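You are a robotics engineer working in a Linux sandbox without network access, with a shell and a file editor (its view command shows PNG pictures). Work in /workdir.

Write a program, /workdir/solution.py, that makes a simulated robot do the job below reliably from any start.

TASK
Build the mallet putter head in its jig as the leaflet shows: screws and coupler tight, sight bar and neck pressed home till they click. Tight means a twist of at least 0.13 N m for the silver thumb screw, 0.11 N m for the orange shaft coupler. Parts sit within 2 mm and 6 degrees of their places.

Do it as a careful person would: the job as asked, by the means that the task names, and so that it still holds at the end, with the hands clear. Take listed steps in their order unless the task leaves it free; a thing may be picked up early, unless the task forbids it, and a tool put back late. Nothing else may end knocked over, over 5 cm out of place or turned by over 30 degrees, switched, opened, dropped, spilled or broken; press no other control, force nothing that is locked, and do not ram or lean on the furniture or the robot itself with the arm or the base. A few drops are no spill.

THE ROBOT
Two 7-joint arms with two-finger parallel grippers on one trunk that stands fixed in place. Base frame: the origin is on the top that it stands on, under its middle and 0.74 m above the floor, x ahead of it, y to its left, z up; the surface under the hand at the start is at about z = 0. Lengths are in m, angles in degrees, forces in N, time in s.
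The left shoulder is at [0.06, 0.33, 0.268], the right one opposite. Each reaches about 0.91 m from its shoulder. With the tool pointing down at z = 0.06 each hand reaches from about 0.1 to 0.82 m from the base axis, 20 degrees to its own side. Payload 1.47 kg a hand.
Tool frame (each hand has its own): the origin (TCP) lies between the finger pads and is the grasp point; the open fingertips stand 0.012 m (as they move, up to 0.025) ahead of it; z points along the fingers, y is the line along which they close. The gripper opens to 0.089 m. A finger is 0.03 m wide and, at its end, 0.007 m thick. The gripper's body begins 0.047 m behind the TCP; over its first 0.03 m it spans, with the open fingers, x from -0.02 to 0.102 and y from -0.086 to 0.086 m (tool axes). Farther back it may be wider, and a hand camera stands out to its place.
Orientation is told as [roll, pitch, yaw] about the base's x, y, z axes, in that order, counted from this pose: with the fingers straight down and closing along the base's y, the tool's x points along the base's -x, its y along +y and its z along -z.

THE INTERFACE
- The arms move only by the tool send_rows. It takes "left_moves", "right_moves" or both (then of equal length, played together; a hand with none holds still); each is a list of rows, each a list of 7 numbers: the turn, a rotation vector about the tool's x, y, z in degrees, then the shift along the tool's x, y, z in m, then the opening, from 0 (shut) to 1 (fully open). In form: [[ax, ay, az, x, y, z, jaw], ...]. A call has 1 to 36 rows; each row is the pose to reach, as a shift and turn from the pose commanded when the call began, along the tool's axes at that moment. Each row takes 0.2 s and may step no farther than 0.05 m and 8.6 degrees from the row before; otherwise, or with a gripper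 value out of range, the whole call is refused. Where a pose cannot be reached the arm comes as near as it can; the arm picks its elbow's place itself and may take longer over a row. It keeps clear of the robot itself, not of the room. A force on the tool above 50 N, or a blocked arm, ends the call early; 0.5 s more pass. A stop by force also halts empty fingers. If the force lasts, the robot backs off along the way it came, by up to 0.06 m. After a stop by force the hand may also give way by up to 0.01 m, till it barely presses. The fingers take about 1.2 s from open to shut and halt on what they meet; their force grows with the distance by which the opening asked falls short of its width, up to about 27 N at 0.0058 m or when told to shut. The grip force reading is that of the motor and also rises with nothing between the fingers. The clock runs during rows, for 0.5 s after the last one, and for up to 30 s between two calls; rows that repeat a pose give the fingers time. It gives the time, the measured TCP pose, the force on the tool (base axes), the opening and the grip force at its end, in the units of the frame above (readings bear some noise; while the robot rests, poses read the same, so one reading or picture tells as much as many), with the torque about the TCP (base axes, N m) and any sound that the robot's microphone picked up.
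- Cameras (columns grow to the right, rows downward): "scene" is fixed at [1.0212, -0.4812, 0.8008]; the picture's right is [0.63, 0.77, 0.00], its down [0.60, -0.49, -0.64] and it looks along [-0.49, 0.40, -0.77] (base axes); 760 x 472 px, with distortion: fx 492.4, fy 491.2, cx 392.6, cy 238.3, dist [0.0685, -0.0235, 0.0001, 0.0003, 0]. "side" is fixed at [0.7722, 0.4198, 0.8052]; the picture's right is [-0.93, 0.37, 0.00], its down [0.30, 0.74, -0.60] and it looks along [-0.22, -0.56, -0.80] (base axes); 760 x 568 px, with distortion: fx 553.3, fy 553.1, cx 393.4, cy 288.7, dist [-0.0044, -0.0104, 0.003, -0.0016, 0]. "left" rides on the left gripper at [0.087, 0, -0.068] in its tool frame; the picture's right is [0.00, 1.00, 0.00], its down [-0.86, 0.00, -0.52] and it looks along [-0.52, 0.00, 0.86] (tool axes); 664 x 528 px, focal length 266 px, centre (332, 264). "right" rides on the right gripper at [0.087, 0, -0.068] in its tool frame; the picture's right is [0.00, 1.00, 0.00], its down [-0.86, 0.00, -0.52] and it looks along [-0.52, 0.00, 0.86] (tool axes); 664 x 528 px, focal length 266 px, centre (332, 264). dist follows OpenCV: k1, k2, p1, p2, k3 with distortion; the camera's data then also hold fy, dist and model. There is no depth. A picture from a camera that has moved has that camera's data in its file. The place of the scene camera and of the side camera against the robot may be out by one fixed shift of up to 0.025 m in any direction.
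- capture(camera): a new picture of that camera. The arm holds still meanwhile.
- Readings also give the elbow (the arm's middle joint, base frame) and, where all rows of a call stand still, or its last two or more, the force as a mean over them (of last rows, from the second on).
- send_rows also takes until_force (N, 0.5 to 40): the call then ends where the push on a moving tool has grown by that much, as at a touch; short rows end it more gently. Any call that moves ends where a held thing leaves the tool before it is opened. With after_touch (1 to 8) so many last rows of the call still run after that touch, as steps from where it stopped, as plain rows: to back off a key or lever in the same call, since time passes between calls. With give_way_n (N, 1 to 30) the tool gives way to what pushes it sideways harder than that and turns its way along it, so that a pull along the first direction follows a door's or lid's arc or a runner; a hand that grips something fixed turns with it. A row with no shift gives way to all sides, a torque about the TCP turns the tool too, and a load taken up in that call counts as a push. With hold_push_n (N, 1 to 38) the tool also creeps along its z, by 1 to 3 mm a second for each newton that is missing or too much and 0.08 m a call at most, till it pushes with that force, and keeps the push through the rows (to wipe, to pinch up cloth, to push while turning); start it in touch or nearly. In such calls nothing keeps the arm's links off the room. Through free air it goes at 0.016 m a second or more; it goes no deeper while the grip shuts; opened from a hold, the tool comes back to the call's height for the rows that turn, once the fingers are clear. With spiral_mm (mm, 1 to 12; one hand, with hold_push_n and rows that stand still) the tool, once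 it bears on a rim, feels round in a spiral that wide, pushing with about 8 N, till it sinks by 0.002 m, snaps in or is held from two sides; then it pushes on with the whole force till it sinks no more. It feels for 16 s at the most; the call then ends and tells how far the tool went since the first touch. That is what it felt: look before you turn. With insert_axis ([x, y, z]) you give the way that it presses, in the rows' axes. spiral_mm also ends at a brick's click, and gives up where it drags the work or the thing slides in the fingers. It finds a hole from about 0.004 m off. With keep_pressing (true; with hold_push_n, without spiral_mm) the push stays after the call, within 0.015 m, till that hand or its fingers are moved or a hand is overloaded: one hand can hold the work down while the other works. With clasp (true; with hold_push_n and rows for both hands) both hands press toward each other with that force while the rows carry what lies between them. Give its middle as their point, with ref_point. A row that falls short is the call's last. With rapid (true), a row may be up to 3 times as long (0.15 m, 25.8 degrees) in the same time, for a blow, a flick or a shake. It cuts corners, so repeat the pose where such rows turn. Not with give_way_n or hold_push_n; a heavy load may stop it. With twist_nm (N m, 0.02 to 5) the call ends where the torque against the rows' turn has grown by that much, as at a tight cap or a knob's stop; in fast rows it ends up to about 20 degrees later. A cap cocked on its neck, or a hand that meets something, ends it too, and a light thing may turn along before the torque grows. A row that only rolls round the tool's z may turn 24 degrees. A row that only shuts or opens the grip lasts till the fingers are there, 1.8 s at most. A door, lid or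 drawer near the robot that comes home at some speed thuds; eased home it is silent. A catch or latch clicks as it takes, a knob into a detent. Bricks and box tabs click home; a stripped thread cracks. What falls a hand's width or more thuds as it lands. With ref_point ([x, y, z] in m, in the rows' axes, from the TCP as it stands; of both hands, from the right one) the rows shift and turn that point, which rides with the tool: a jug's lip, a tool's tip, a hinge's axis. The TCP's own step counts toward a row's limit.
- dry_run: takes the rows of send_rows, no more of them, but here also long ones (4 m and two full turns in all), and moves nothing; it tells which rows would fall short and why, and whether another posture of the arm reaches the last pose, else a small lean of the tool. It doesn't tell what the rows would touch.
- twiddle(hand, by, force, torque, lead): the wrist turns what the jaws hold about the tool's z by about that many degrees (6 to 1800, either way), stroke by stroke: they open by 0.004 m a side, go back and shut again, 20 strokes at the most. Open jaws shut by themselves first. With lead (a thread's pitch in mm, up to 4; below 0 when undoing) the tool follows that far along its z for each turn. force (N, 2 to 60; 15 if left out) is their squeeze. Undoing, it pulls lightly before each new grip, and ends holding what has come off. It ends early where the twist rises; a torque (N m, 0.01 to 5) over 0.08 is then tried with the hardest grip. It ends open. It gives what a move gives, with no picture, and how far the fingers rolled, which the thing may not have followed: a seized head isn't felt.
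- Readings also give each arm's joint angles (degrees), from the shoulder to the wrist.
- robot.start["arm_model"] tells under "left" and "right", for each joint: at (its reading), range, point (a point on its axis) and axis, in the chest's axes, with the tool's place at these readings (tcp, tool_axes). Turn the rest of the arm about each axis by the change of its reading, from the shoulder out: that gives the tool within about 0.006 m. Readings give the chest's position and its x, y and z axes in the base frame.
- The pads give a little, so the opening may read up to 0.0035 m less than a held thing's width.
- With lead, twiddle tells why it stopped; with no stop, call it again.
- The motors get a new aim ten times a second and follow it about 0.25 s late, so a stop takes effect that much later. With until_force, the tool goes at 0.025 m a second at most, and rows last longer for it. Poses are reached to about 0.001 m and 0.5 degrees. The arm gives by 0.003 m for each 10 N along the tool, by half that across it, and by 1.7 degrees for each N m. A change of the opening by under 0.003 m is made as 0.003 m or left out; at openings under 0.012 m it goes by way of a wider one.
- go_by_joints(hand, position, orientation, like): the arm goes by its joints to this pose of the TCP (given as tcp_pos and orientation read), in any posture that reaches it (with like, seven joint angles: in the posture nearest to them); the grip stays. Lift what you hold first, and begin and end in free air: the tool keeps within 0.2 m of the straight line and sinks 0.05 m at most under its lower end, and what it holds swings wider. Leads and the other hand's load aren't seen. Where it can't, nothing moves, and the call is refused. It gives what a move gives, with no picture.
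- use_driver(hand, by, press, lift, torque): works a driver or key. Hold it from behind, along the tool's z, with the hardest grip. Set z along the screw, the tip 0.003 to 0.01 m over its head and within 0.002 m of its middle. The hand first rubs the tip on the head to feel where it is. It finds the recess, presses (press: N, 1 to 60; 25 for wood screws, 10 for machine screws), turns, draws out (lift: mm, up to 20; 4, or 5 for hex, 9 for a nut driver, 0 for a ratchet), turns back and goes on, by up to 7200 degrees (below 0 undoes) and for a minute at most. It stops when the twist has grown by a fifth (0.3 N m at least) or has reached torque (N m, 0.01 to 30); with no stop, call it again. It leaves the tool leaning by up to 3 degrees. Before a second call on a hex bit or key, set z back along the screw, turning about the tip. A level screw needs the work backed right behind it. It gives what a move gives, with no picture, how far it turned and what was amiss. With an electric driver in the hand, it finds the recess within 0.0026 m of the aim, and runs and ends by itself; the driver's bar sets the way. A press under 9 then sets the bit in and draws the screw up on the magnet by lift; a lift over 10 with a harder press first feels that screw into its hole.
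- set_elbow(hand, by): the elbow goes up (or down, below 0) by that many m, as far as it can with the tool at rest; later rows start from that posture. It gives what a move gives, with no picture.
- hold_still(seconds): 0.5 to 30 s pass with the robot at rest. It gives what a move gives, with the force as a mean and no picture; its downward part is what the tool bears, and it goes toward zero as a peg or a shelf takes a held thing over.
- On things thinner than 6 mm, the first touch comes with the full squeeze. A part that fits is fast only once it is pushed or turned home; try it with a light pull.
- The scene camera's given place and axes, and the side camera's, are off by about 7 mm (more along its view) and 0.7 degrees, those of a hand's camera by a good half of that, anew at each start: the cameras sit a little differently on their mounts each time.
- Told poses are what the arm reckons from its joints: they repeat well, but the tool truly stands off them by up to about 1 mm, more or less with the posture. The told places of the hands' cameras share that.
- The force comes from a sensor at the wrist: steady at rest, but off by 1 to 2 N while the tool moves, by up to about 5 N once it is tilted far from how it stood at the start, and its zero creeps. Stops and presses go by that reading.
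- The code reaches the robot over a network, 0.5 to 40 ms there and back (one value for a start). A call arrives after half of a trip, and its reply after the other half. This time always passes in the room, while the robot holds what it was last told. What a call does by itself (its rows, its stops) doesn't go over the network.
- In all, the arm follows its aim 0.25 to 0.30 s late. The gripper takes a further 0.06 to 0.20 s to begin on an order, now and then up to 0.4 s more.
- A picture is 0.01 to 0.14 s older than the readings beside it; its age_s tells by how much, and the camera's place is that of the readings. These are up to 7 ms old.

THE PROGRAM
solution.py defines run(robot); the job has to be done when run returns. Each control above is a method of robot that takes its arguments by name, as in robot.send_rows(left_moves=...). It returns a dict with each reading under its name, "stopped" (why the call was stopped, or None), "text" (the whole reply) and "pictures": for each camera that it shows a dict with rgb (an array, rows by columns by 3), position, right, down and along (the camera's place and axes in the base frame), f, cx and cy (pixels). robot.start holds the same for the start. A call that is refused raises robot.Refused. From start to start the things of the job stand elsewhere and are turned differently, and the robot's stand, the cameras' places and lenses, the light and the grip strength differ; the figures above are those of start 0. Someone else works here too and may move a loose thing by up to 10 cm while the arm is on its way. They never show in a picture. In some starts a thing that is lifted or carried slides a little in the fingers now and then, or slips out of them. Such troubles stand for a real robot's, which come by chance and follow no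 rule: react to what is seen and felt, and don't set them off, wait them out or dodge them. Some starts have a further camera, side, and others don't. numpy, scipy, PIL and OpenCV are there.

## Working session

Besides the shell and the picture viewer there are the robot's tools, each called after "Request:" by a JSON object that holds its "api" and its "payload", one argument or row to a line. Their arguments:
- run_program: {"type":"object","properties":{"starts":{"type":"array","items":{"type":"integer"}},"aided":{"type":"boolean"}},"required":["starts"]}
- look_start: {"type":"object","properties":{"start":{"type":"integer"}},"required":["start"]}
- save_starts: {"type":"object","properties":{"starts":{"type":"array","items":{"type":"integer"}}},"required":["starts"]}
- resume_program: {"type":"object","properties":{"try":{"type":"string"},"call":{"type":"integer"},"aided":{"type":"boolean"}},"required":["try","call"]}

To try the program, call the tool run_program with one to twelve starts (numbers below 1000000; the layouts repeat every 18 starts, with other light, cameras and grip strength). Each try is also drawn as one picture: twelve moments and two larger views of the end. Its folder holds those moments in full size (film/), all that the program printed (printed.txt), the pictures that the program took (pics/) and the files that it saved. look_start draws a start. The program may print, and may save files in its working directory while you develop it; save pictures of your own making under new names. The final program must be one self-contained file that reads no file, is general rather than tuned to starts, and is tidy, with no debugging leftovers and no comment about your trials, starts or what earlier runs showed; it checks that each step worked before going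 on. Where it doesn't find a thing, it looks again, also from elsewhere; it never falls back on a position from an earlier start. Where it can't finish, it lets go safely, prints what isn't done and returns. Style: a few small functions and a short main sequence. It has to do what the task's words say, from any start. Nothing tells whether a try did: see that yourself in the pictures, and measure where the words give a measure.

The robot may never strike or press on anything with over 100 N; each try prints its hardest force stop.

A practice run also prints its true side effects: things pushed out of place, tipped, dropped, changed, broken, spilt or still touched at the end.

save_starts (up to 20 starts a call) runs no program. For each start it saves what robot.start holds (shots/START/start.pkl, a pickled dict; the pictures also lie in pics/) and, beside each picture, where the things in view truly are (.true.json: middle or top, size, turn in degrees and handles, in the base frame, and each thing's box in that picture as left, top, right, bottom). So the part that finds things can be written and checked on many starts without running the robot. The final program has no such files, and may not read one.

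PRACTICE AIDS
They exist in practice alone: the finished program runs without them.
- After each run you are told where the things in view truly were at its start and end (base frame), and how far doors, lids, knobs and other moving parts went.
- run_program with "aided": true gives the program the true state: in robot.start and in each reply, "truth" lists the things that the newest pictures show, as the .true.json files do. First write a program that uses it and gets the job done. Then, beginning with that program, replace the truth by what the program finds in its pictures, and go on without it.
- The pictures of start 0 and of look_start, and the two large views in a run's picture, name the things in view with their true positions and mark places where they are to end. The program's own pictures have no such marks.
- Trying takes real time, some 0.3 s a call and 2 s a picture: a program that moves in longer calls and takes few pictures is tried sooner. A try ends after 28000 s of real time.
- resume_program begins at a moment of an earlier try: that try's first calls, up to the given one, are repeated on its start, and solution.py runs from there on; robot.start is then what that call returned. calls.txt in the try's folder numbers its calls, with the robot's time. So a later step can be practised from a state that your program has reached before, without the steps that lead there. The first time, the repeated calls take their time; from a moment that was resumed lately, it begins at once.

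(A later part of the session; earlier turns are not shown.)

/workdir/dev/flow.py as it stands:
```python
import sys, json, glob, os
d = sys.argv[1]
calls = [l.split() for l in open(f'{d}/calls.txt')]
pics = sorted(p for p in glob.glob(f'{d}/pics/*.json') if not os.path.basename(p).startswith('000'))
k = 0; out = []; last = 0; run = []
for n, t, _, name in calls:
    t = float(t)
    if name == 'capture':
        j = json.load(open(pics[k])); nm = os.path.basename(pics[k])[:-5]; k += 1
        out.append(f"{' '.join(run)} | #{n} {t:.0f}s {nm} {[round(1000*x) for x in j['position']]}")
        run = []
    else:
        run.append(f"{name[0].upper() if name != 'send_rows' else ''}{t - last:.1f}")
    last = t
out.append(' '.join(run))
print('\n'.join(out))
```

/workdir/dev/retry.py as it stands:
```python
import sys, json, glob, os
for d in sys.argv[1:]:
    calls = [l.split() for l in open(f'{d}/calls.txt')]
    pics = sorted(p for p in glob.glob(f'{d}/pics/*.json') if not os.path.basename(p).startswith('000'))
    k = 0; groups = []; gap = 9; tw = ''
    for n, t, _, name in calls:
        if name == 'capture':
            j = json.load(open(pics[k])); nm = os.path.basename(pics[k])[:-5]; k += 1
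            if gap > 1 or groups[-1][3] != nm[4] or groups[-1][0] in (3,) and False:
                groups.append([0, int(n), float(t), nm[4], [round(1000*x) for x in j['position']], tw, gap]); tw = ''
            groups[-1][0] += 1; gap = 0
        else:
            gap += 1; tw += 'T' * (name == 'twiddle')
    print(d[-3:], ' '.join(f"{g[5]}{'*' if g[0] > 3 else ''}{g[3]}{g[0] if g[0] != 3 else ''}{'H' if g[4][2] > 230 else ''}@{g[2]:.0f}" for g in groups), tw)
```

```bash
cd /workdir; cmp solution.py /tmp/final_028.py && echo same; python3 dev/retry.py runs/028_start138 runs/028_start145 runs/028_start146; python3 - <<'E'
import cv2, glob, numpy as np
ims=[]
for s in range(138,150):
    f=sorted(glob.glob(f'runs/028_start{s}/film/*.png'))[-1]
    im=cv2.imread(f); im=cv2.resize(im,(640,400),interpolation=cv2.INTER_AREA)
    cv2.putText(im,str(s),(5,22),0,.8,(0,0,255),2); ims.append(im)
cv2.imwrite('v/c.png', np.vstack([np.hstack(ims[i:i+3]) for i in range(0,12,3)]))
E
```

```text
same
138 *r13H@16 *l13H@59 r@106 r@118 r@128 r@140 *r10@164 lH@213 l@237 l@256 r@272 r@285 r@294 r@306 l@324 l@348 l@357 r@372 lH@394 l@414 l@424 r@438 r@451 r@461 r@470 r@488 r@498 l@514 l@537 rH@560 r@579 TTTTl@833 rH@858 r@876 TTTTl@1114 l@1129 l@1143 l@1156 l@1171 rH@1195 r@1214 r@1225 l@1262 *l10@1276 rH@1323 r@1342 TTT
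145 *r13H@15 *l13H@57 r@101 r@114 r@123 l@140 l@154 l@164 r@180 r@193 r@210 r@221 r@233 r@261 r@274 lH@296 l@315 l@325 r@339 r@352 r@380 r@391 r@404 r@414 l@426 r@447 r@471 T*l13@534 l@594 rH@619 r@638 TTTTl@883 r@904 r@928 TTTTl@1169 l@1182 l@1203 l@1216 l@1231 l@1244 *l6@1256 l@1302 rH@1326 r@1345 TTT
146 *r13H@16 *l13H@56 r@102 r@117 r@144 l@161 l@175 l@189 r@205 r@218 r@228 r@240 *l10@261 l@304 l@314 r@328 r@340 r@350 r@360 r@372 r@382 r@391 *l10@412 l@455 *l6@465 *l10@509 *l14@573 *r7@654 *l10@700 l@770 r@788 r@812 TTTTl@1064 l@1097 r@1116 r@1140 TTTTl@1385 l@1399 l@1413 l@1427 l@1452 *l17@1462 *r7@1553 l@1584 rH@1611 *r10@1646 lH@1691 l@1718 l@1739 l@1750 *l6@1762 l@1796 rH@1818 r@1836 TTT
```

View /workdir/runs/028_start146/film.png

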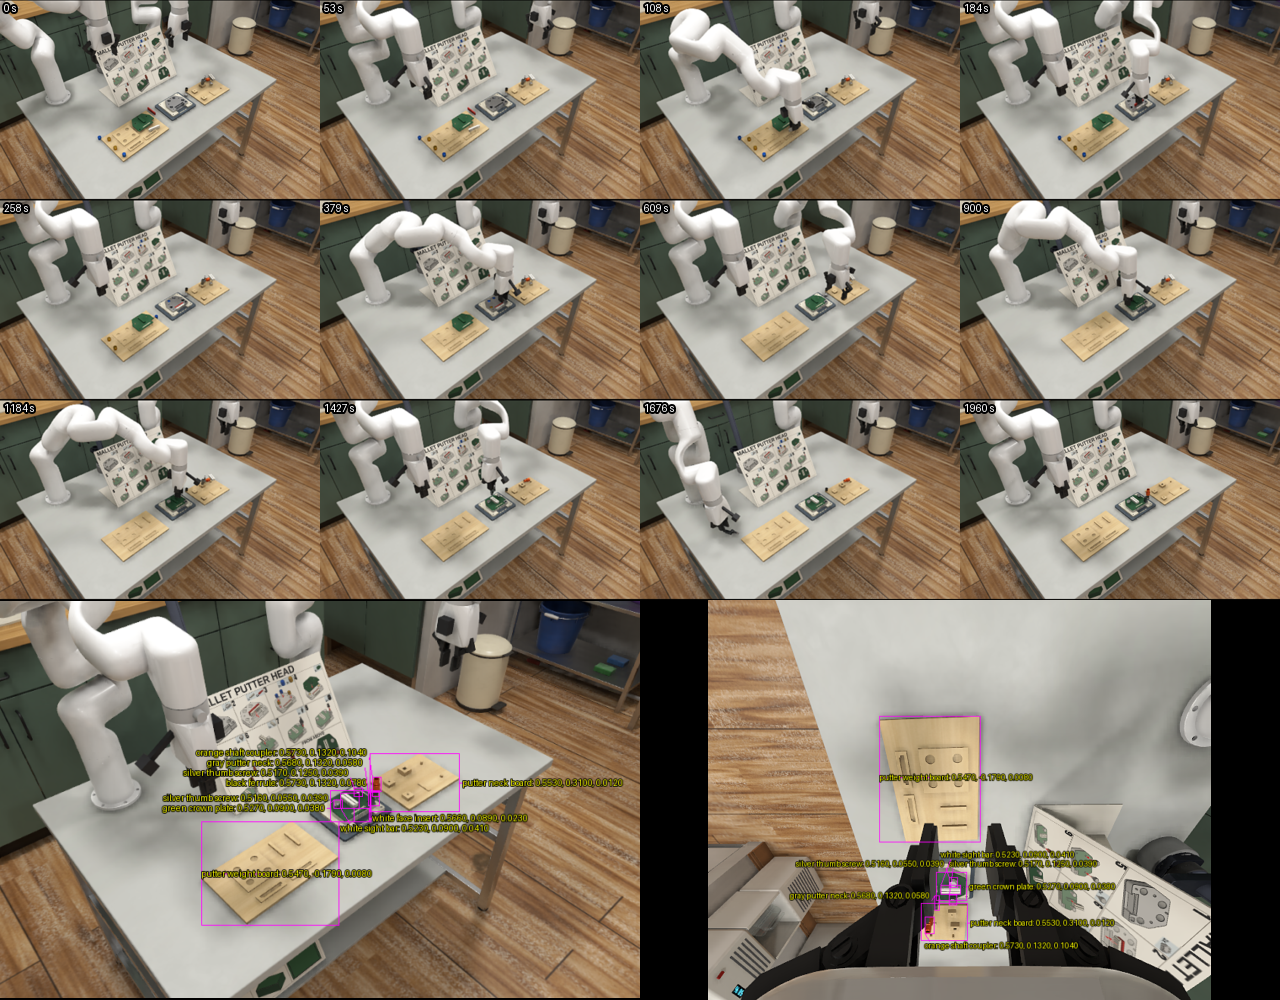

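View /workdir/v/c.png

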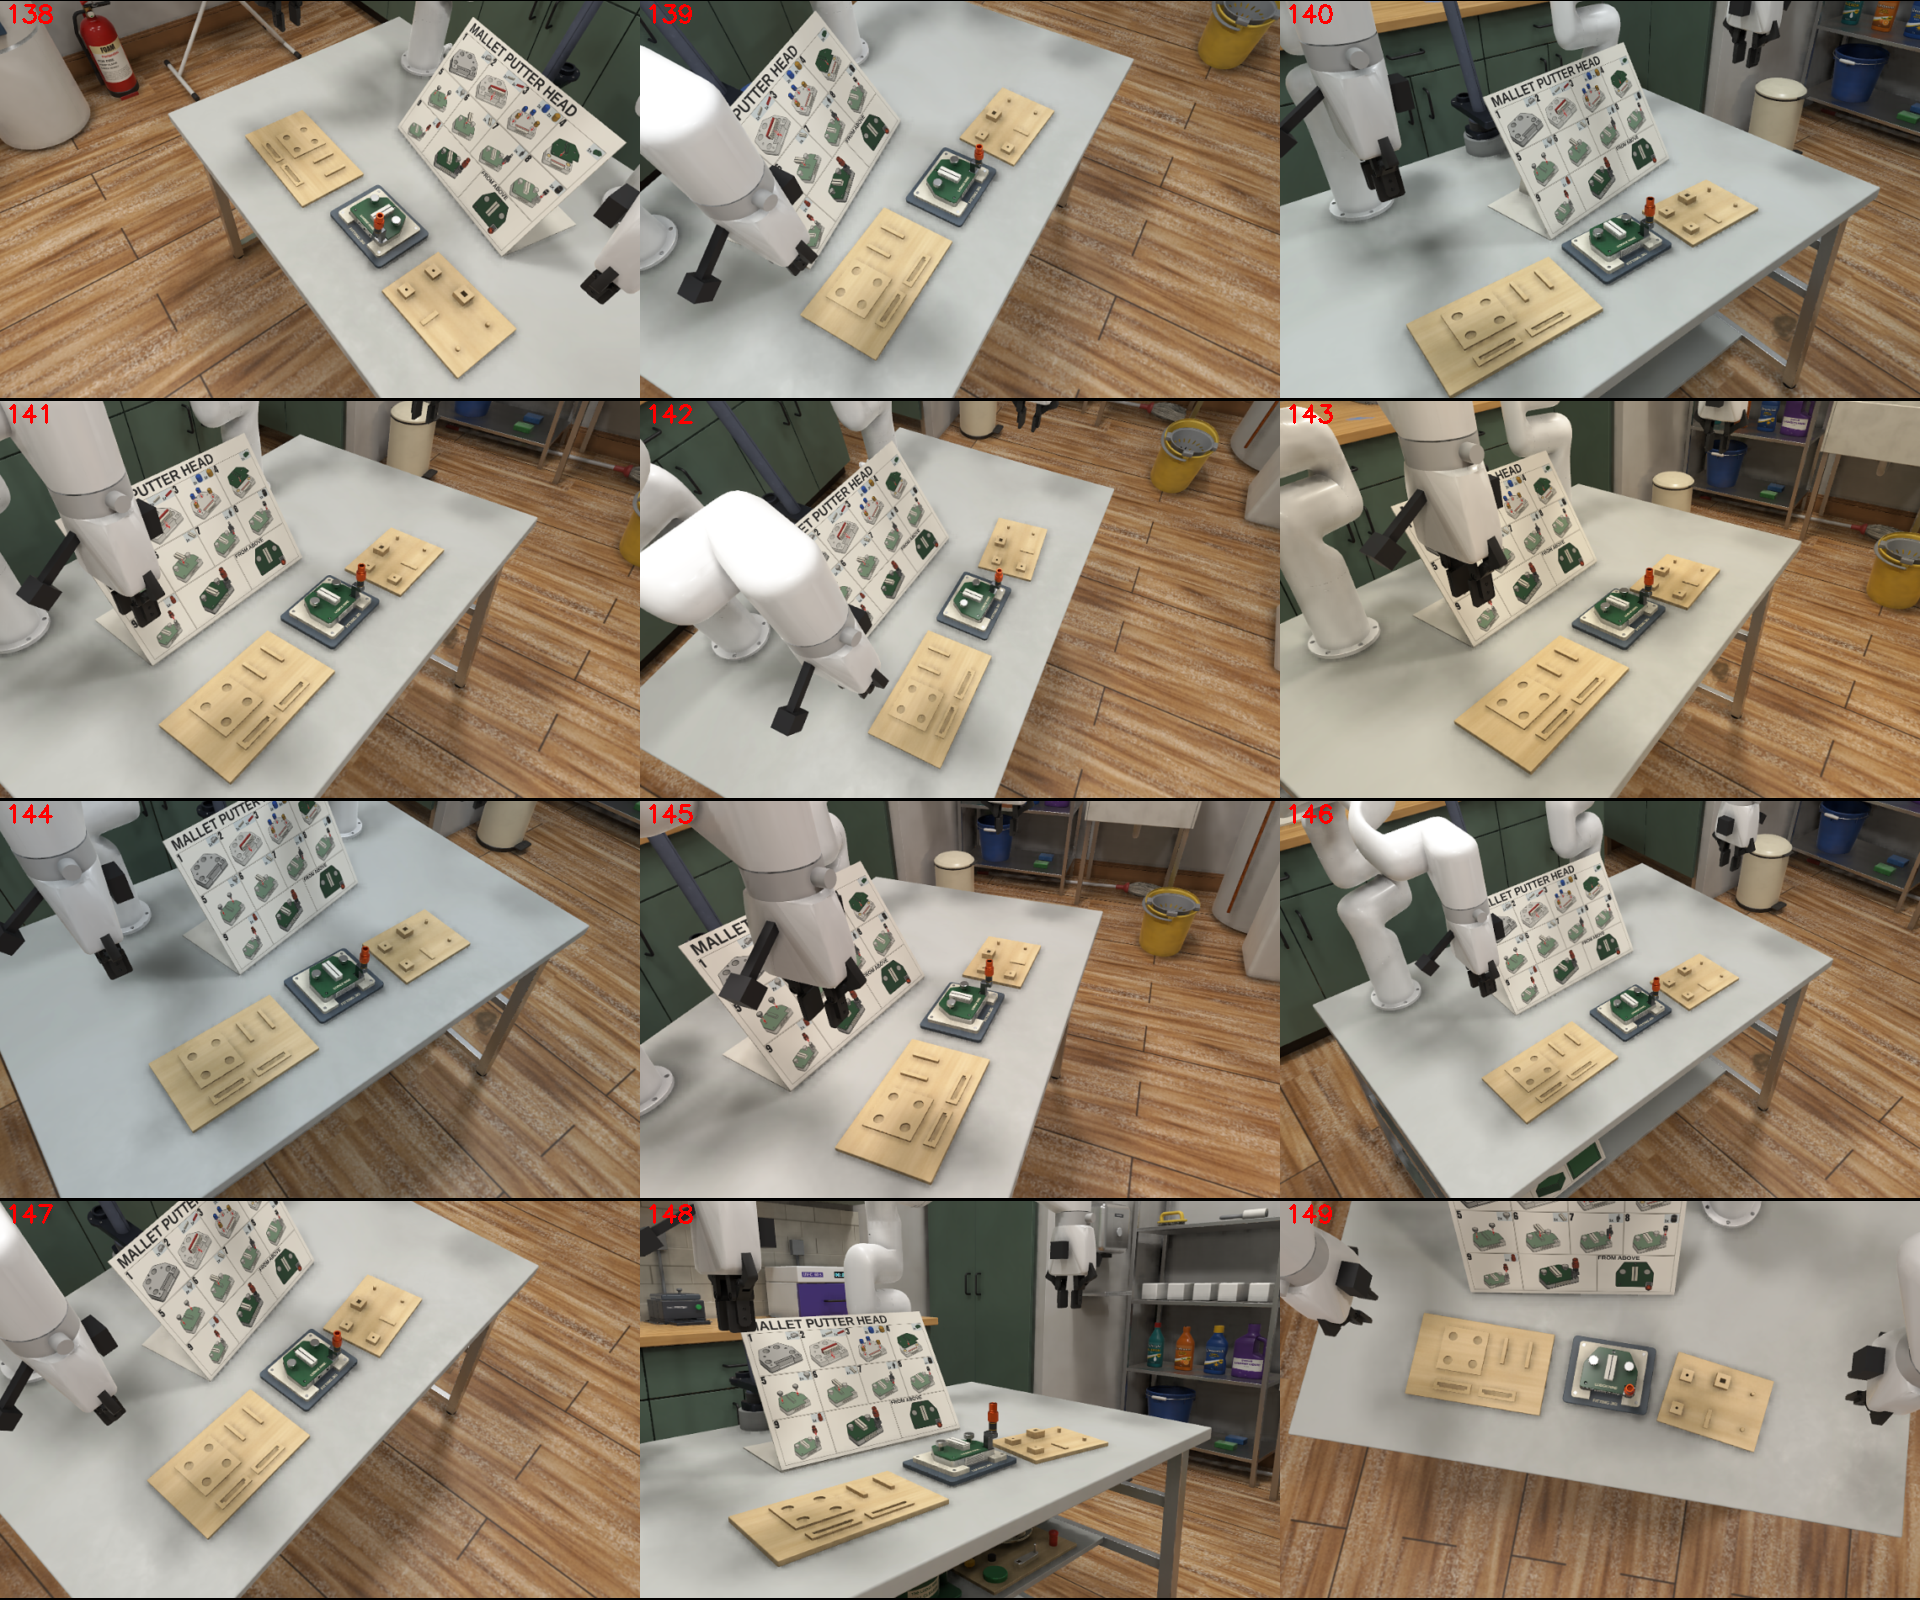

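```bash
cd /workdir; python3 dev/flow.py runs/028_start146 | awk -F'|' '{split($2,a," "); t=a[2]+0; if ((t>385 && t<815)) print}' | cut -c1-200
```

```text
1.8 1.5 1.4 2.6 | #265 391s 295_right [529, -158, 144]
1.4 | #267 393s 297_right [526, -68, 145]
1.2 | #269 394s 299_right [598, -111, 144]
3.1 1.8 1.3 1.4 1.9 1.6 3.1 3.6 | #278 412s 309_left [560, 4, 198]
1.3 | #280 413s 311_left [470, 16, 198]
1.6 | #282 415s 313_left [615, 79, 198]
1.7 | #284 416s 315_left [470, 136, 198]
1.6 | #286 418s 317_left [621, 196, 199]
1.6 | #288 420s 319_left [470, 255, 199]
1.8 | #290 422s 322_left [621, 316, 198]
19.1 | #292 441s 324_left [515, -36, 146]
1.2 | #294 442s 326_left [515, 54, 145]
1.2 | #296 443s 328_left [563, 8, 145]
5.3 1.8 1.3 1.4 2.2 | #302 455s 335_left [552, 49, 144]
1.3 | #304 456s 337_left [552, 129, 145]
1.6 | #306 458s 339_left [613, 89, 147]
2.0 1.2 1.4 1.3 1.2 | #312 465s 345_left [586, 44, 156]
1.4 | #314 466s 347_left [587, 135, 156]
1.2 | #316 468s 349_left [627, 90, 156]
13.9 | #318 482s 352_left [550, 177, 148]
1.6 | #320 483s 354_left [519, 230, 140]
1.6 | #322 485s 356_left [554, 261, 166]
13.7 1.8 0.9 1.4 3.1 3.1 | #329 509s 364_left [620, 102, 198]
1.8 | #331 510s 366_left [470, 162, 198]
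1.6 | #333 512s 368_left [621, 222, 199]
1.6 | #335 514s 370_left [470, 282, 198]
2.4 | #337 516s 372_left [621, 341, 199]
1.6 | #339 518s 374_left [469, 401, 199]
1.6 | #341 519s 376_left [619, 462, 198]
24.7 | #343 544s 379_left [549, 177, 148]
1.6 | #345 546s 381_left [520, 229, 141]
1.6 | #347 547s 383_left [555, 260, 166]
15.5 1.7 0.9 1.4 2.7 3.1 | #354 573s 390_left [623, 104, 199]
1.6 | #356 574s 393_left [470, 164, 198]
1.6 | #358 576s 395_left [621, 223, 198]
1.7 | #360 578s 397_left [470, 283, 198]
1.6 | #362 579s 399_left [621, 343, 198]
1.6 | #364 581s 401_left [471, 404, 199]
1.6 | #366 582s 403_left [621, 464, 198]
26.7 | #368 609s 406_left [621, 226, 199]
1.6 | #370 611s 408_left [470, 286, 198]
1.6 | #372 612s 410_left [620, 346, 198]
1.6 | #374 614s 412_left [470, 405, 198]
1.8 | #376 616s 414_left [620, 466, 198]
1.6 | #378 617s 416_left [470, 526, 198]
1.6 | #380 619s 418_left [620, 586, 198]
31.8 3.4 | #383 654s 422_right [620, -47, 196]
2.4 | #385 656s 424_right [470, -107, 196]
1.7 | #387 658s 426_right [620, -167, 197]
1.6 | #389 660s 428_right [469, -227, 197]
1.7 | #391 662s 430_right [620, -287, 198]
1.6 | #393 663s 432_right [468, -346, 198]
1.7 | #395 665s 434_right [620, -408, 196]
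31.8 3.2 | #398 700s 438_left [706, 16, 197]
1.6 | #400 702s 440_left [557, 78, 199]
1.6 | #402 703s 442_left [707, 138, 199]
1.6 | #404 705s 444_left [557, 197, 198]
1.7 | #406 706s 446_left [706, 258, 199]
1.6 | #408 708s 448_left [556, 318, 199]
1.6 | #410 710s 450_left [707, 378, 198]
24.9 | #412 734s 453_left [532, 142, 134]
1.9 | #414 736s 455_left [540, 221, 180]
1.6 | #416 738s 457_left [577, 145, 166]
17.5 1.7 1.3 1.4 3.7 1.4 1.1 1.4 2.5 | #426 770s 467_left [532, 432, 134]
1.2 | #428 771s 469_left [558, 509, 133]
1.3 | #430 773s 471_left [595, 434, 134]
3.3 1.8 1.5 1.4 4.5 2.2 1.1 | #438 788s 480_right [492, -119, 201]
1.2 | #440 790s 482_right [571, -119, 184]
1.2 | #442 791s 484_right [531, -88, 191]
1.0 1.8 1.5 1.4 1.4 1.3 1.2 6.3 5.6 | #452 812s 494_right [559, 33, 156]
1.6 | #454 814s 496_right [519, 103, 164]
```

```bash
cd /workdir; python3 dev/flow.py runs/028_start138 | awk -F'|' '{split($2,a," "); t=a[2]+0; if ((t>138 && t<240)) print}' | cut -c1-200; sed -n 322,328p runs/028_start146/calls.txt; for s in $(seq 138 149); do echo $s $(python3 dev/flow.py runs/028_start$s | grep -E " 1\.[5-9] (0\.9|1\.0) 1\.[2-5] " | cut -c1-80 | tr '\n' ';'); done; cat > solution.py <<'E'
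def run(robot):
    print(robot.start['text'])
E
```

```text
4.1 1.1 1.3 3.8 | #89 140s 104_right [457, -395, 125]
1.2 | #91 142s 107_right [511, -388, 126]
1.2 | #93 143s 109_right [472, -461, 125]
1.7 1.8 1.9 1.3 4.2 1.6 1.5 4.0 2.7 | #103 164s 121_right [620, -75, 197]
1.6 | #105 165s 123_right [470, -137, 196]
1.6 | #107 167s 125_right [621, -198, 197]
1.6 | #109 168s 127_right [470, -257, 197]
1.6 | #111 170s 130_right [620, -317, 197]
1.8 | #113 172s 132_right [469, -376, 197]
1.6 | #115 174s 134_right [620, -437, 197]
11.2 | #117 185s 137_right [461, -245, 125]
1.2 | #119 186s 139_right [461, -169, 125]
1.0 | #121 187s 141_right [461, -169, 125]
3.5 1.8 1.9 1.5 6.9 7.8 1.3 1.2 | #130 213s 152_left [500, 192, 273]
1.2 | #132 214s 154_left [539, 135, 312]
1.2 | #134 215s 156_left [521, 146, 266]
1.0 1.5 1.6 1.3 1.4 1.3 1.2 2.7 7.9 1.9 | #145 237s 169_left [595, 67, 148]
1.2 | #147 238s 171_left [516, 68, 149]
322 484.7 s capture
323 498.4 s send_rows
324 500.2 s send_rows
325 501.1 s send_rows
326 502.5 s send_rows
327 505.6 s send_rows
328 508.7 s send_rows
138 1.8 1.3 2.2 T18.9 5.4 T40.9 5.3 T41.0 5.4 T62.3 1.0 1.3 12.0 1.3 2.0 1.3 11.2 1.;
139
140
141 1.8 1.3 2.2 T27.5 0.9 T49.8 1.0 T50.6 0.9 T34.3 1.2 1.5 12.3 2.2 1.9 1.6 10.3 2.;
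142 1.8 1.3 2.2 T19.2 5.4 T40.9 5.3 T40.8 5.4 T34.6 1.0 1.4 11.6 1.4 1.9 1.8 10.0 1.;
143
144
145 1.9 1.1 7.5 2.2 T28.3 1.0 T50.3 0.9 T50.5 1.0 T34.1 1.0 1.6 10.3 1.2 2.0 1.5 11.;
146 13.7 1.8 0.9 1.4 3.1 3.1 | #329 509s 364_left [620, 102, 198];15.5 1.7 0.9 1.4 2.7 3.1 | #354 573s 390_left [623, 104, 199];
147
148
149
```

Request:
{"api": "resume_program", "payload": {
  "try": "028_start146",
  "call": 325
}}

```text
start 146: the program ran to its end; ended at 501 s after 0 calls; force stops 0; side effects: pt ferrule is still touched; picture: runs/029_start146/film.png
truly, at the start (base frame, m): gold putter weight middle [0.562, -0.299, 0.017], turned 64.0 degrees; gold putter weight middle [0.502, -0.293, 0.017], turned 154.0 degrees; blue putter weight middle [0.459, -0.317, 0.008], turned -101.0 degrees; blue putter weight middle [0.618, -0.291, 0.017], turned -23.0 degrees; white face insert middle [0.585, -0.099, 0.017], turned -102.0 degrees; red damper strip middle [0.48, -0.029, 0.008], turned 2.0 degrees; green crown plate middle [0.513, -0.113, 0.023], turned 92.0 degrees; black ferrule middle [0.483, 0.217, 0.018], turned 7.0 degrees; silver thumb screw middle [0.535, 0.358, 0.019], turned -41.0 degrees; silver thumb screw middle [0.503, 0.191, 0.01], turned 56.0 degrees; white sight bar middle [0.498, 0.408, 0.015], turned 70.0 degrees; gray putter neck middle [0.52, 0.311, 0.05], turned 89.0 degrees; orange shaft coupler middle [0.497, 0.364, 0.019], turned -99.0 degrees; putter leaflet middle [0.241, 0.073, 0.133], turned 91.0 degrees; mallet head middle [0.527, 0.09, 0.023], turned 90.0 degrees; putter jig middle [0.53, 0.09, 0.01], turned 90.0 degrees
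truly, at the end (base frame, m): gold putter weight middle [0.542, 0.129, 0.023], turned 64.0 degrees; gold putter weight middle [0.542, 0.05, 0.023], turned 151.0 degrees; blue putter weight middle [0.499, 0.107, 0.023], turned -25.0 degrees; blue putter weight middle [0.499, 0.073, 0.023], turned -70.0 degrees; white face insert middle [0.566, 0.089, 0.023], turned 90.0 degrees; red damper strip middle [0.556, 0.09, 0.023], turned -90.0 degrees; green crown plate middle [0.527, 0.089, 0.038], turned 90.0 degrees; black ferrule middle [0.483, 0.217, 0.018], turned 8.0 degrees; silver thumb screw middle [0.534, 0.356, 0.019], turned -103.0 degrees; silver thumb screw middle [0.503, 0.191, 0.01], turned 56.0 degrees; white sight bar middle [0.498, 0.408, 0.015], turned 70.0 degrees; gray putter neck middle [0.52, 0.311, 0.05], turned 89.0 degrees; orange shaft coupler middle [0.5, 0.363, 0.018], turned -19.0 degrees; mallet head middle [0.527, 0.09, 0.023], turned 90.0 degrees; putter jig middle [0.53, 0.09, 0.01], turned 90.0 degrees; putter neck board middle [0.554, 0.31, 0.012], turned 89.0 degrees
t: 501.1
left_tcp_pos: [0.5106, 0.1933, 0.0414]
left_orientation: [-4.6, 15.8, -127.2]
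left_contact_force: [0.3, 0.1, 0.6]
left_mean force: [0.3, 0.05, 0.74]
left_torque: [-0.04, 0.07, 0.01]
left_grip_width: 0.0312
left_grasp_force: 0.2
left_joint angles: [-7.7, 22.2, 30.6, 125.7, -42.2, 43.4, 107.8]
left_elbow: [0.2151, 0.3239, 0.522]
right_tcp_pos: [0.4999, -0.2803, 0.2996]
right_orientation: [0.0, 0.1, 90.2]
right_contact_force: [0.0, -0.1, 0.1]
right_mean force: [-0.01, 0.04, 0.14]
right_torque: [0.01, 0.01, 0.0]
right_grip_width: 0.0
right_grasp_force: 22.9
right_joint angles: [20.0, -7.3, -12.7, 112.9, -1.7, 74.2, 97.7]
right_elbow: [0.0769, -0.336, 0.5649]
left joints allow a turn about the tool's z of: [300.0, -70.0]
chest position: [0.0001, 0.0, 0.268]
chest axes: [[1.0, 0.0, 0.0], [0.0, 1.0, 0.0], [0.0, 0.0, 1.0]]
```

```bash
cd /workdir; cp /tmp/final_028.py solution.py; python3 - <<'E'
import cv2, numpy as np
ims=[cv2.imread(f'runs/028_start146/pics/{n}_left.png') for n in ('352','354','356','453','455','457')]
cv2.imwrite('v/b.png', np.vstack([np.hstack(ims[:3]), np.hstack(ims[3:])]))
E
```

```text
(no output)
```

```bash
cd /workdir; cmp solution.py /tmp/final_028.py && echo same
```

```text
same
```

Request:
{"api": "run_program", "payload": {
  "starts": [150,151,152,153,154,155],
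  "aided": false
}}

```text
start 150: the program ran to its end; ended at 1163 s after 491 calls; force stops 0; side effects: none; picture: runs/030_start150/film.png
truly, at the start (base frame, m): gold putter weight middle [0.574, -0.314, 0.008], turned -121.0 degrees; gold putter weight middle [0.532, -0.315, 0.008], turned -44.0 degrees; blue putter weight middle [0.574, -0.141, 0.017], turned 154.0 degrees; blue putter weight middle [0.655, -0.125, 0.008], turned -89.0 degrees; white face insert middle [0.619, -0.268, 0.017], turned 57.0 degrees; red damper strip middle [0.477, -0.202, 0.017], turned -93.0 degrees; green crown plate middle [0.459, -0.045, 0.017], turned -135.0 degrees; black ferrule middle [0.49, 0.241, 0.018], turned -14.0 degrees; silver thumb screw middle [0.587, 0.193, 0.01], turned 133.0 degrees; silver thumb screw middle [0.48, 0.405, 0.019], turned 34.0 degrees; white sight bar middle [0.616, 0.277, 0.015], turned -166.0 degrees; gray putter neck middle [0.517, 0.315, 0.05], turned 90.0 degrees; orange shaft coupler middle [0.547, 0.381, 0.018], turned -23.0 degrees; putter leaflet middle [0.246, 0.108, 0.133], turned 88.0 degrees; mallet head middle [0.527, 0.09, 0.023], turned 90.0 degrees; putter weight board middle [0.55, -0.17, 0.008], turned 90.0 degrees
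truly, at the end (base frame, m): gold putter weight middle [0.542, 0.13, 0.023], turned -26.0 degrees; gold putter weight middle [0.542, 0.05, 0.023], turned -129.0 degrees; blue putter weight middle [0.499, 0.107, 0.023], turned -165.0 degrees; blue putter weight middle [0.499, 0.073, 0.023], turned 150.0 degrees; white face insert middle [0.566, 0.09, 0.023], turned 90.0 degrees; red damper strip middle [0.556, 0.09, 0.023], turned -90.0 degrees; green crown plate middle [0.526, 0.091, 0.038], turned 90.0 degrees; black ferrule middle [0.573, 0.133, 0.078], turned -20.0 degrees; silver thumb screw middle [0.517, 0.125, 0.039], turned -94.0 degrees; silver thumb screw middle [0.517, 0.055, 0.039], turned 147.0 degrees; white sight bar middle [0.523, 0.091, 0.041], turned -90.0 degrees; gray putter neck middle [0.568, 0.133, 0.058], turned 90.0 degrees; orange shaft coupler middle [0.573, 0.133, 0.104], turned -14.0 degrees; putter weight board middle [0.55, -0.17, 0.008], turned 90.0 degrees; putter neck board middle [0.55, 0.315, 0.012], turned 90.0 degrees

start 151: the program ran to its end; ended at 1551 s after 654 calls; force stops 0; side effects: none; picture: runs/030_start151/film.png
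truly, at the start (base frame, m): gold putter weight middle [0.626, -0.185, 0.017], turned 38.0 degrees; gold putter weight middle [0.455, -0.23, 0.008], turned 59.0 degrees; blue putter weight middle [0.53, -0.251, 0.017], turned 139.0 degrees; blue putter weight middle [0.629, -0.084, 0.017], turned -20.0 degrees; white face insert middle [0.645, -0.025, 0.015], turned -159.0 degrees; red damper strip middle [0.647, -0.254, 0.014], turned -19.0 degrees; green crown plate middle [0.458, -0.027, 0.017], turned -162.0 degrees; black ferrule middle [0.462, 0.354, 0.007], turned 82.0 degrees; silver thumb screw middle [0.585, 0.451, 0.019], turned -59.0 degrees; silver thumb screw middle [0.478, 0.425, 0.019], turned 34.0 degrees; white sight bar middle [0.586, 0.39, 0.015], turned -30.0 degrees; gray putter neck middle [0.518, 0.364, 0.05], turned 90.0 degrees; orange shaft coupler middle [0.509, 0.257, 0.014], turned -61.0 degrees; putter leaflet middle [0.258, 0.196, 0.133], turned 92.0 degrees; putter neck board middle [0.551, 0.364, 0.012], turned 90.0 degrees; mallet head middle [0.527, 0.14, 0.023], turned 90.0 degrees
truly, at the end (base frame, m): gold putter weight middle [0.541, 0.18, 0.023], turned 37.0 degrees; gold putter weight middle [0.541, 0.099, 0.023], turned 63.0 degrees; blue putter weight middle [0.498, 0.157, 0.023], turned -145.0 degrees; blue putter weight middle [0.498, 0.123, 0.023], turned -73.0 degrees; white face insert middle [0.565, 0.139, 0.023], turned 89.0 degrees; red damper strip middle [0.555, 0.14, 0.023], turned 89.0 degrees; green crown plate middle [0.526, 0.14, 0.038], turned 89.0 degrees; black ferrule middle [0.572, 0.182, 0.078], turned -45.0 degrees; silver thumb screw middle [0.516, 0.105, 0.039], turned -137.0 degrees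; silver thumb screw middle [0.516, 0.175, 0.039], turned 136.0 degrees; white sight bar middle [0.523, 0.14, 0.041], turned -91.0 degrees; gray putter neck middle [0.567, 0.182, 0.058], turned 89.0 degrees; orange shaft coupler middle [0.572, 0.182, 0.104], turned 130.0 degrees; putter weight board middle [0.55, -0.12, 0.008], turned 90.0 degrees; putter neck board middle [0.551, 0.364, 0.012], turned 90.0 degrees; putter leaflet middle [0.258, 0.196, 0.133], turned 92.0 degrees
Trying again, as the blue weight slipped out of the fingers.
Trying again, as the fingers missed the thumb screw.
Trying again, as the thumb screw slipped out of the fingers.

start 152: the program ran to its end; ended at 1632 s after 753 calls; force stops 0; side effects: none; picture: runs/030_start152/film.png
truly, at the start (base frame, m): gold putter weight middle [0.621, -0.323, 0.017], turned 29.0 degrees; gold putter weight middle [0.467, -0.308, 0.017], turned -138.0 degrees; blue putter weight middle [0.56, -0.135, 0.017], turned 158.0 degrees; blue putter weight middle [0.526, -0.326, 0.017], turned -23.0 degrees; white face insert middle [0.569, -0.182, 0.017], turned -45.0 degrees; red damper strip middle [0.585, -0.351, 0.017], turned -94.0 degrees; green crown plate middle [0.457, -0.155, 0.017], turned 16.0 degrees; black ferrule middle [0.488, 0.202, 0.018], turned 138.0 degrees; silver thumb screw middle [0.644, 0.268, 0.007], turned -55.0 degrees; silver thumb screw middle [0.479, 0.422, 0.007], turned 54.0 degrees; white sight bar middle [0.614, 0.178, 0.015], turned -59.0 degrees; gray putter neck middle [0.517, 0.265, 0.05], turned 90.0 degrees; orange shaft coupler middle [0.475, 0.295, 0.019], turned 103.0 degrees; putter weight board middle [0.549, -0.222, 0.008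], turned 91.0 degrees; putter leaflet middle [0.26, 0.154, 0.133], turned 79.0 degrees; mallet head middle [0.527, 0.04, 0.023], turned 90.0 degrees
truly, at the end (base frame, m): gold putter weight middle [0.541, 0.0, 0.023], turned 26.0 degrees; gold putter weight middle [0.542, 0.08, 0.023], turned -139.0 degrees; blue putter weight middle [0.499, 0.058, 0.023], turned -162.0 degrees; blue putter weight middle [0.499, 0.024, 0.023], turned -74.0 degrees; white face insert middle [0.566, 0.04, 0.023], turned 89.0 degrees; red damper strip middle [0.556, 0.04, 0.023], turned -91.0 degrees; green crown plate middle [0.527, 0.04, 0.038], turned 88.0 degrees; black ferrule middle [0.573, 0.083, 0.078], turned 146.0 degrees; silver thumb screw middle [0.516, 0.006, 0.039], turned -130.0 degrees; silver thumb screw middle [0.517, 0.076, 0.039], turned -158.0 degrees; white sight bar middle [0.524, 0.04, 0.041], turned -92.0 degrees; gray putter neck middle [0.568, 0.083, 0.058], turned 89.0 degrees; orange shaft coupler middle [0.573, 0.082, 0.104], turned 28.0 degrees; putter weight board middle [0.549, -0.222, 0.008], turned 91.0 degrees; putter neck board middle [0.55, 0.265, 0.012], turned 90.0 degrees; putter leaflet middle [0.23, 0.149, 0.133], turned 86.0 degrees
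Trying again, as the gold weight slipped out of the fingers.
Trying again, as the gold weight slipped out of the fingers.
Trying again, as the thumb screw slipped out of the fingers.
Trying again, as the coupler slipped out of the fingers.
Trying again, as the fingers missed the coupler.
Trying again, as the fingers missed the coupler.
Trying again, as the fingers missed the coupler.

start 153: the program ran to its end; ended at 1188 s after 505 calls; force stops 0; side effects: none; picture: runs/030_start153/film.png
truly, at the start (base frame, m): gold putter weight middle [0.537, -0.461, 0.017], turned 45.0 degrees; gold putter weight middle [0.452, -0.419, 0.017], turned 76.0 degrees; blue putter weight middle [0.487, -0.451, 0.017], turned 141.0 degrees; blue putter weight middle [0.384, -0.377, 0.008], turned -179.0 degrees; white face insert middle [0.591, -0.262, 0.017], turned 103.0 degrees; red damper strip middle [0.532, -0.377, 0.017], turned 81.0 degrees; green crown plate middle [0.453, -0.257, 0.023], turned -2.0 degrees; black ferrule middle [0.472, 0.208, 0.018], turned -87.0 degrees; silver thumb screw middle [0.579, 0.287, 0.014], turned 83.0 degrees; silver thumb screw middle [0.58, 0.221, 0.01], turned 76.0 degrees; white sight bar middle [0.54, 0.16, 0.015], turned 90.0 degrees; gray putter neck middle [0.467, 0.165, 0.05], turned 90.0 degrees; orange shaft coupler middle [0.533, 0.276, 0.013], turned 47.0 degrees; putter weight board middle [0.503, -0.329, 0.008], turned 84.0 degrees; mallet head middle [0.477, -0.06, 0.023], turned 90.0 degrees; putter jig middle [0.48, -0.06, 0.01], turned 90.0 degrees
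truly, at the end (base frame, m): gold putter weight middle [0.491, -0.019, 0.023], turned 45.0 degrees; gold putter weight middle [0.492, -0.099, 0.023], turned 72.0 degrees; blue putter weight middle [0.449, -0.077, 0.023], turned 90.0 degrees; blue putter weight middle [0.448, -0.043, 0.023], turned -145.0 degrees; white face insert middle [0.516, -0.059, 0.023], turned 90.0 degrees; red damper strip middle [0.506, -0.059, 0.023], turned -90.0 degrees; green crown plate middle [0.477, -0.06, 0.038], turned 90.0 degrees; black ferrule middle [0.522, -0.016, 0.078], turned -24.0 degrees; silver thumb screw middle [0.467, -0.094, 0.039], turned 56.0 degrees; silver thumb screw middle [0.466, -0.024, 0.039], turned -51.0 degrees; white sight bar middle [0.474, -0.059, 0.041], turned 90.0 degrees; gray putter neck middle [0.517, -0.016, 0.058], turned 90.0 degrees; orange shaft coupler middle [0.522, -0.016, 0.104], turned -14.0 degrees; putter weight board middle [0.503, -0.329, 0.008], turned 84.0 degrees; putter neck board middle [0.5, 0.165, 0.012], turned 90.0 degrees

start 154: the program ran to its end; ended at 1342 s after 583 calls; force stops 0; side effects: none; picture: runs/030_start154/film.png
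truly, at the start (base frame, m): gold putter weight middle [0.649, -0.406, 0.008], turned 112.0 degrees; gold putter weight middle [0.527, -0.463, 0.017], turned -137.0 degrees; blue putter weight middle [0.464, -0.351, 0.017], turned 98.0 degrees; blue putter weight middle [0.59, -0.454, 0.017], turned -76.0 degrees; white face insert middle [0.56, -0.29, 0.017], turned -75.0 degrees; red damper strip middle [0.641, -0.233, 0.008], turned -88.0 degrees; green crown plate middle [0.462, -0.257, 0.019], turned -39.0 degrees; black ferrule middle [0.485, 0.07, 0.018], turned -41.0 degrees; silver thumb screw middle [0.589, 0.252, 0.019], turned -16.0 degrees; silver thumb screw middle [0.577, 0.215, 0.019], turned -126.0 degrees; white sight bar middle [0.448, 0.202, 0.006], turned 173.0 degrees; gray putter neck middle [0.517, 0.165, 0.05], turned 90.0 degrees; orange shaft coupler middle [0.64, 0.224, 0.009], turned 8.0 degrees; putter neck board middle [0.55, 0.165, 0.012], turned 90.0 degrees; mallet head middle [0.527, -0.06, 0.023], turned 90.0 degrees; putter jig middle [0.53, -0.06, 0.01], turned 90.0 degrees
truly, at the end (base frame, m): gold putter weight middle [0.541, -0.1, 0.023], turned 114.0 degrees; gold putter weight middle [0.542, -0.02, 0.023], turned -142.0 degrees; blue putter weight middle [0.499, -0.043, 0.023], turned 141.0 degrees; blue putter weight middle [0.499, -0.077, 0.023], turned -128.0 degrees; white face insert middle [0.566, -0.061, 0.023], turned 89.0 degrees; red damper strip middle [0.556, -0.06, 0.023], turned 89.0 degrees; green crown plate middle [0.527, -0.06, 0.038], turned 89.0 degrees; black ferrule middle [0.573, -0.018, 0.078], turned -37.0 degrees; silver thumb screw middle [0.516, -0.095, 0.039], turned -58.0 degrees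; silver thumb screw middle [0.517, -0.025, 0.039], turned 134.0 degrees; white sight bar middle [0.524, -0.06, 0.041], turned -91.0 degrees; gray putter neck middle [0.568, -0.018, 0.058], turned 89.0 degrees; orange shaft coupler middle [0.574, -0.018, 0.104], turned 30.0 degrees; putter weight board middle [0.538, -0.331, 0.008], turned 86.0 degrees; putter neck board middle [0.55, 0.165, 0.012], turned 90.0 degrees
Trying again, as the gold weight is no longer where it was.

start 155: the program ran to its end; ended at 1179 s after 499 calls; force stops 0; side effects: none; picture: runs/030_start155/film.png
truly, at the start (base frame, m): gold putter weight middle [0.664, -0.24, 0.008], turned 118.0 degrees; gold putter weight middle [0.596, -0.346, 0.017], turned 73.0 degrees; blue putter weight middle [0.644, -0.356, 0.008], turned 33.0 degrees; blue putter weight middle [0.472, -0.308, 0.017], turned 154.0 degrees; white face insert middle [0.604, -0.183, 0.017], turned 90.0 degrees; red damper strip middle [0.527, -0.343, 0.017], turned -3.0 degrees; green crown plate middle [0.484, -0.174, 0.022], turned -171.0 degrees; black ferrule middle [0.563, 0.296, 0.018], turned 169.0 degrees; silver thumb screw middle [0.554, 0.221, 0.019], turned -125.0 degrees; silver thumb screw middle [0.521, 0.292, 0.019], turned -70.0 degrees; white sight bar middle [0.47, 0.21, 0.013], turned 55.0 degrees; gray putter neck middle [0.522, 0.257, 0.05], turned 85.0 degrees; orange shaft coupler middle [0.497, 0.35, 0.019], turned -39.0 degrees; putter leaflet middle [0.248, 0.039, 0.133], turned 90.0 degrees; putter neck board middle [0.555, 0.254, 0.012], turned 85.0 degrees; mallet head middle [0.527, 0.04, 0.023], turned 90.0 degrees
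truly, at the end (base frame, m): gold putter weight middle [0.541, 0.0, 0.023], turned 117.0 degrees; gold putter weight middle [0.542, 0.081, 0.023], turned 67.0 degrees; blue putter weight middle [0.499, 0.024, 0.023], turned 30.0 degrees; blue putter weight middle [0.499, 0.057, 0.023], turned -161.0 degrees; white face insert middle [0.566, 0.04, 0.023], turned 89.0 degrees; red damper strip middle [0.556, 0.04, 0.023], turned -91.0 degrees; green crown plate middle [0.526, 0.041, 0.038], turned 89.0 degrees; black ferrule middle [0.573, 0.083, 0.078], turned 166.0 degrees; silver thumb screw middle [0.517, 0.076, 0.039], turned 147.0 degrees; silver thumb screw middle [0.516, 0.006, 0.039], turned 111.0 degrees; white sight bar middle [0.523, 0.041, 0.041], turned 89.0 degrees; gray putter neck middle [0.568, 0.083, 0.058], turned 90.0 degrees; orange shaft coupler middle [0.573, 0.083, 0.104], turned -148.0 degrees; putter weight board middle [0.547, -0.228, 0.008], turned 90.0 degrees; putter neck board middle [0.555, 0.254, 0.012], turned 84.0 degrees
```

```bash
cd /workdir; python3 dev/flow.py runs/030_start152 | awk -F'|' '{split($2,a," "); t=a[2]+0; if (t>1150) print}' | cut -c1-160 | head -90; ls runs/030_start152/film
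```

```text
5.6 1.8 1.6 1.4 2.8 | #519 1163s 566_left [566, 0, 163]
1.2 | #521 1164s 568_left [566, 80, 162]
1.3 | #523 1166s 570_left [626, 39, 163]
1.7 1.5 2.2 1.6 1.4 2.6 | #530 1177s 577_left [534, 221, 175]
2.0 | #532 1179s 579_left [532, 311, 176]
1.6 | #534 1180s 581_left [604, 268, 196]
2.1 1.8 1.4 1.4 2.2 | #540 1189s 587_left [580, 42, 194]
1.2 | #542 1190s 589_left [581, 123, 192]
1.3 | #544 1192s 591_left [641, 82, 193]
1.9 1.7 2.2 2.0 1.4 2.9 | #551 1204s 599_left [523, 155, 142]
1.4 | #553 1205s 601_left [524, 246, 142]
1.2 | #555 1206s 603_left [574, 191, 142]
2.1 1.7 1.4 1.4 2.6 | #561 1216s 609_left [601, 43, 211]
2.1 | #563 1218s 611_left [601, 123, 212]
1.6 | #565 1219s 613_left [661, 82, 213]
1.7 2.3 1.4 1.4 1.2 | #571 1227s 619_left [631, 38, 204]
1.4 | #573 1229s 621_left [632, 128, 205]
1.2 | #575 1230s 623_left [672, 83, 204]
6.6 | #577 1236s 625_left [530, 247, 144]
1.2 | #579 1238s 627_left [530, 329, 144]
1.2 | #581 1239s 629_left [553, 258, 144]
5.0 1.8 1.6 1.4 2.5 1.4 1.1 1.4 1.9 | #591 1257s 639_left [535, 387, 132]
1.2 | #593 1258s 641_left [535, 469, 133]
1.2 | #595 1260s 643_left [555, 398, 134]
2.5 1.7 1.4 1.4 1.9 1.5 3.8 2.4 | #604 1276s 653_left [621, 317, 199]
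1.6 | #606 1278s 655_left [470, 379, 199]
1.7 | #608 1280s 657_left [621, 437, 200]
1.6 | #610 1281s 659_left [471, 497, 199]
1.6 | #612 1283s 661_left [621, 557, 199]
1.7 | #614 1284s 663_left [471, 617, 199]
1.6 | #616 1286s 665_left [621, 676, 199]
25.1 | #618 1311s 667_left [455, 333, 136]
3.5 | #620 1315s 669_left [456, 399, 134]
1.3 | #622 1316s 671_left [456, 411, 134]
5.9 1.0 0.9 1.6 3.0 2.6 | #629 1331s 679_left [621, 254, 200]
1.6 | #631 1332s 681_left [471, 316, 198]
1.6 | #633 1334s 683_left [621, 376, 198]
1.6 | #635 1336s 685_left [470, 435, 198]
1.6 | #637 1337s 687_left [622, 495, 200]
1.8 | #639 1339s 689_left [472, 555, 200]
1.7 | #641 1341s 691_left [622, 615, 199]
10.7 | #643 1352s 693_left [456, 324, 134]
1.2 | #645 1353s 695_left [457, 411, 133]
1.1 | #647 1354s 697_left [457, 384, 133]
6.2 1.1 1.0 2.6 2.8 G1.9 2.2 | #655 1372s 705_left [621, 264, 199]
1.7 | #657 1373s 707_left [471, 324, 199]
1.6 | #659 1375s 709_left [621, 384, 199]
1.7 | #661 1377s 711_left [470, 444, 199]
1.6 | #663 1378s 713_left [621, 504, 200]
1.6 | #665 1380s 715_left [471, 564, 199]
1.7 | #667 1382s 717_left [621, 624, 199]
13.6 | #669 1395s 719_left [456, 324, 134]
1.3 | #671 1397s 721_left [456, 412, 133]
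1.0 | #673 1398s 723_left [456, 384, 134]
6.7 0.9 1.0 2.6 2.8 2.4 | #680 1414s 731_left [620, 264, 199]
1.7 | #682 1416s 733_left [471, 324, 198]
1.6 | #684 1417s 735_left [622, 385, 199]
1.7 | #686 1419s 737_left [470, 445, 200]
1.7 | #688 1421s 739_left [621, 504, 199]
1.6 | #690 1422s 741_left [471, 564, 199]
1.7 | #692 1424s 743_left [622, 624, 199]
13.9 | #694 1438s 745_left [456, 324, 134]
1.3 | #696 1439s 747_left [457, 412, 133]
1.0 | #698 1440s 749_left [456, 385, 133]
5.4 1.8 1.4 1.5 2.4 1.4 1.4 1.4 3.4 | #708 1460s 759_left [529, 396, 133]
1.4 | #710 1462s 761_left [530, 483, 133]
1.0 | #712 1463s 763_left [545, 456, 134]
4.4 1.7 1.4 1.4 5.8 2.2 1.2 | #720 1481s 772_right [498, -168, 220]
1.2 | #722 1482s 774_right [576, -169, 200]
1.2 | #724 1483s 776_right [536, -136, 206]
1.0 2.7 1.6 1.6 1.1 1.4 1.2 6.4 5.2 | #734 1506s 786_right [616, 61, 210]
2.0 | #736 1508s 788_right [576, 130, 212]
1.7 | #738 1509s 790_right [648, 125, 214]
00_0s.png
01_55s.png
02_102s.png
03_173s.png
04_241s.png
05_366s.png
06_451s.png
07_641s.png
08_909s.png
09_1262s.png
10_1404s.png
11_1632s.png
```

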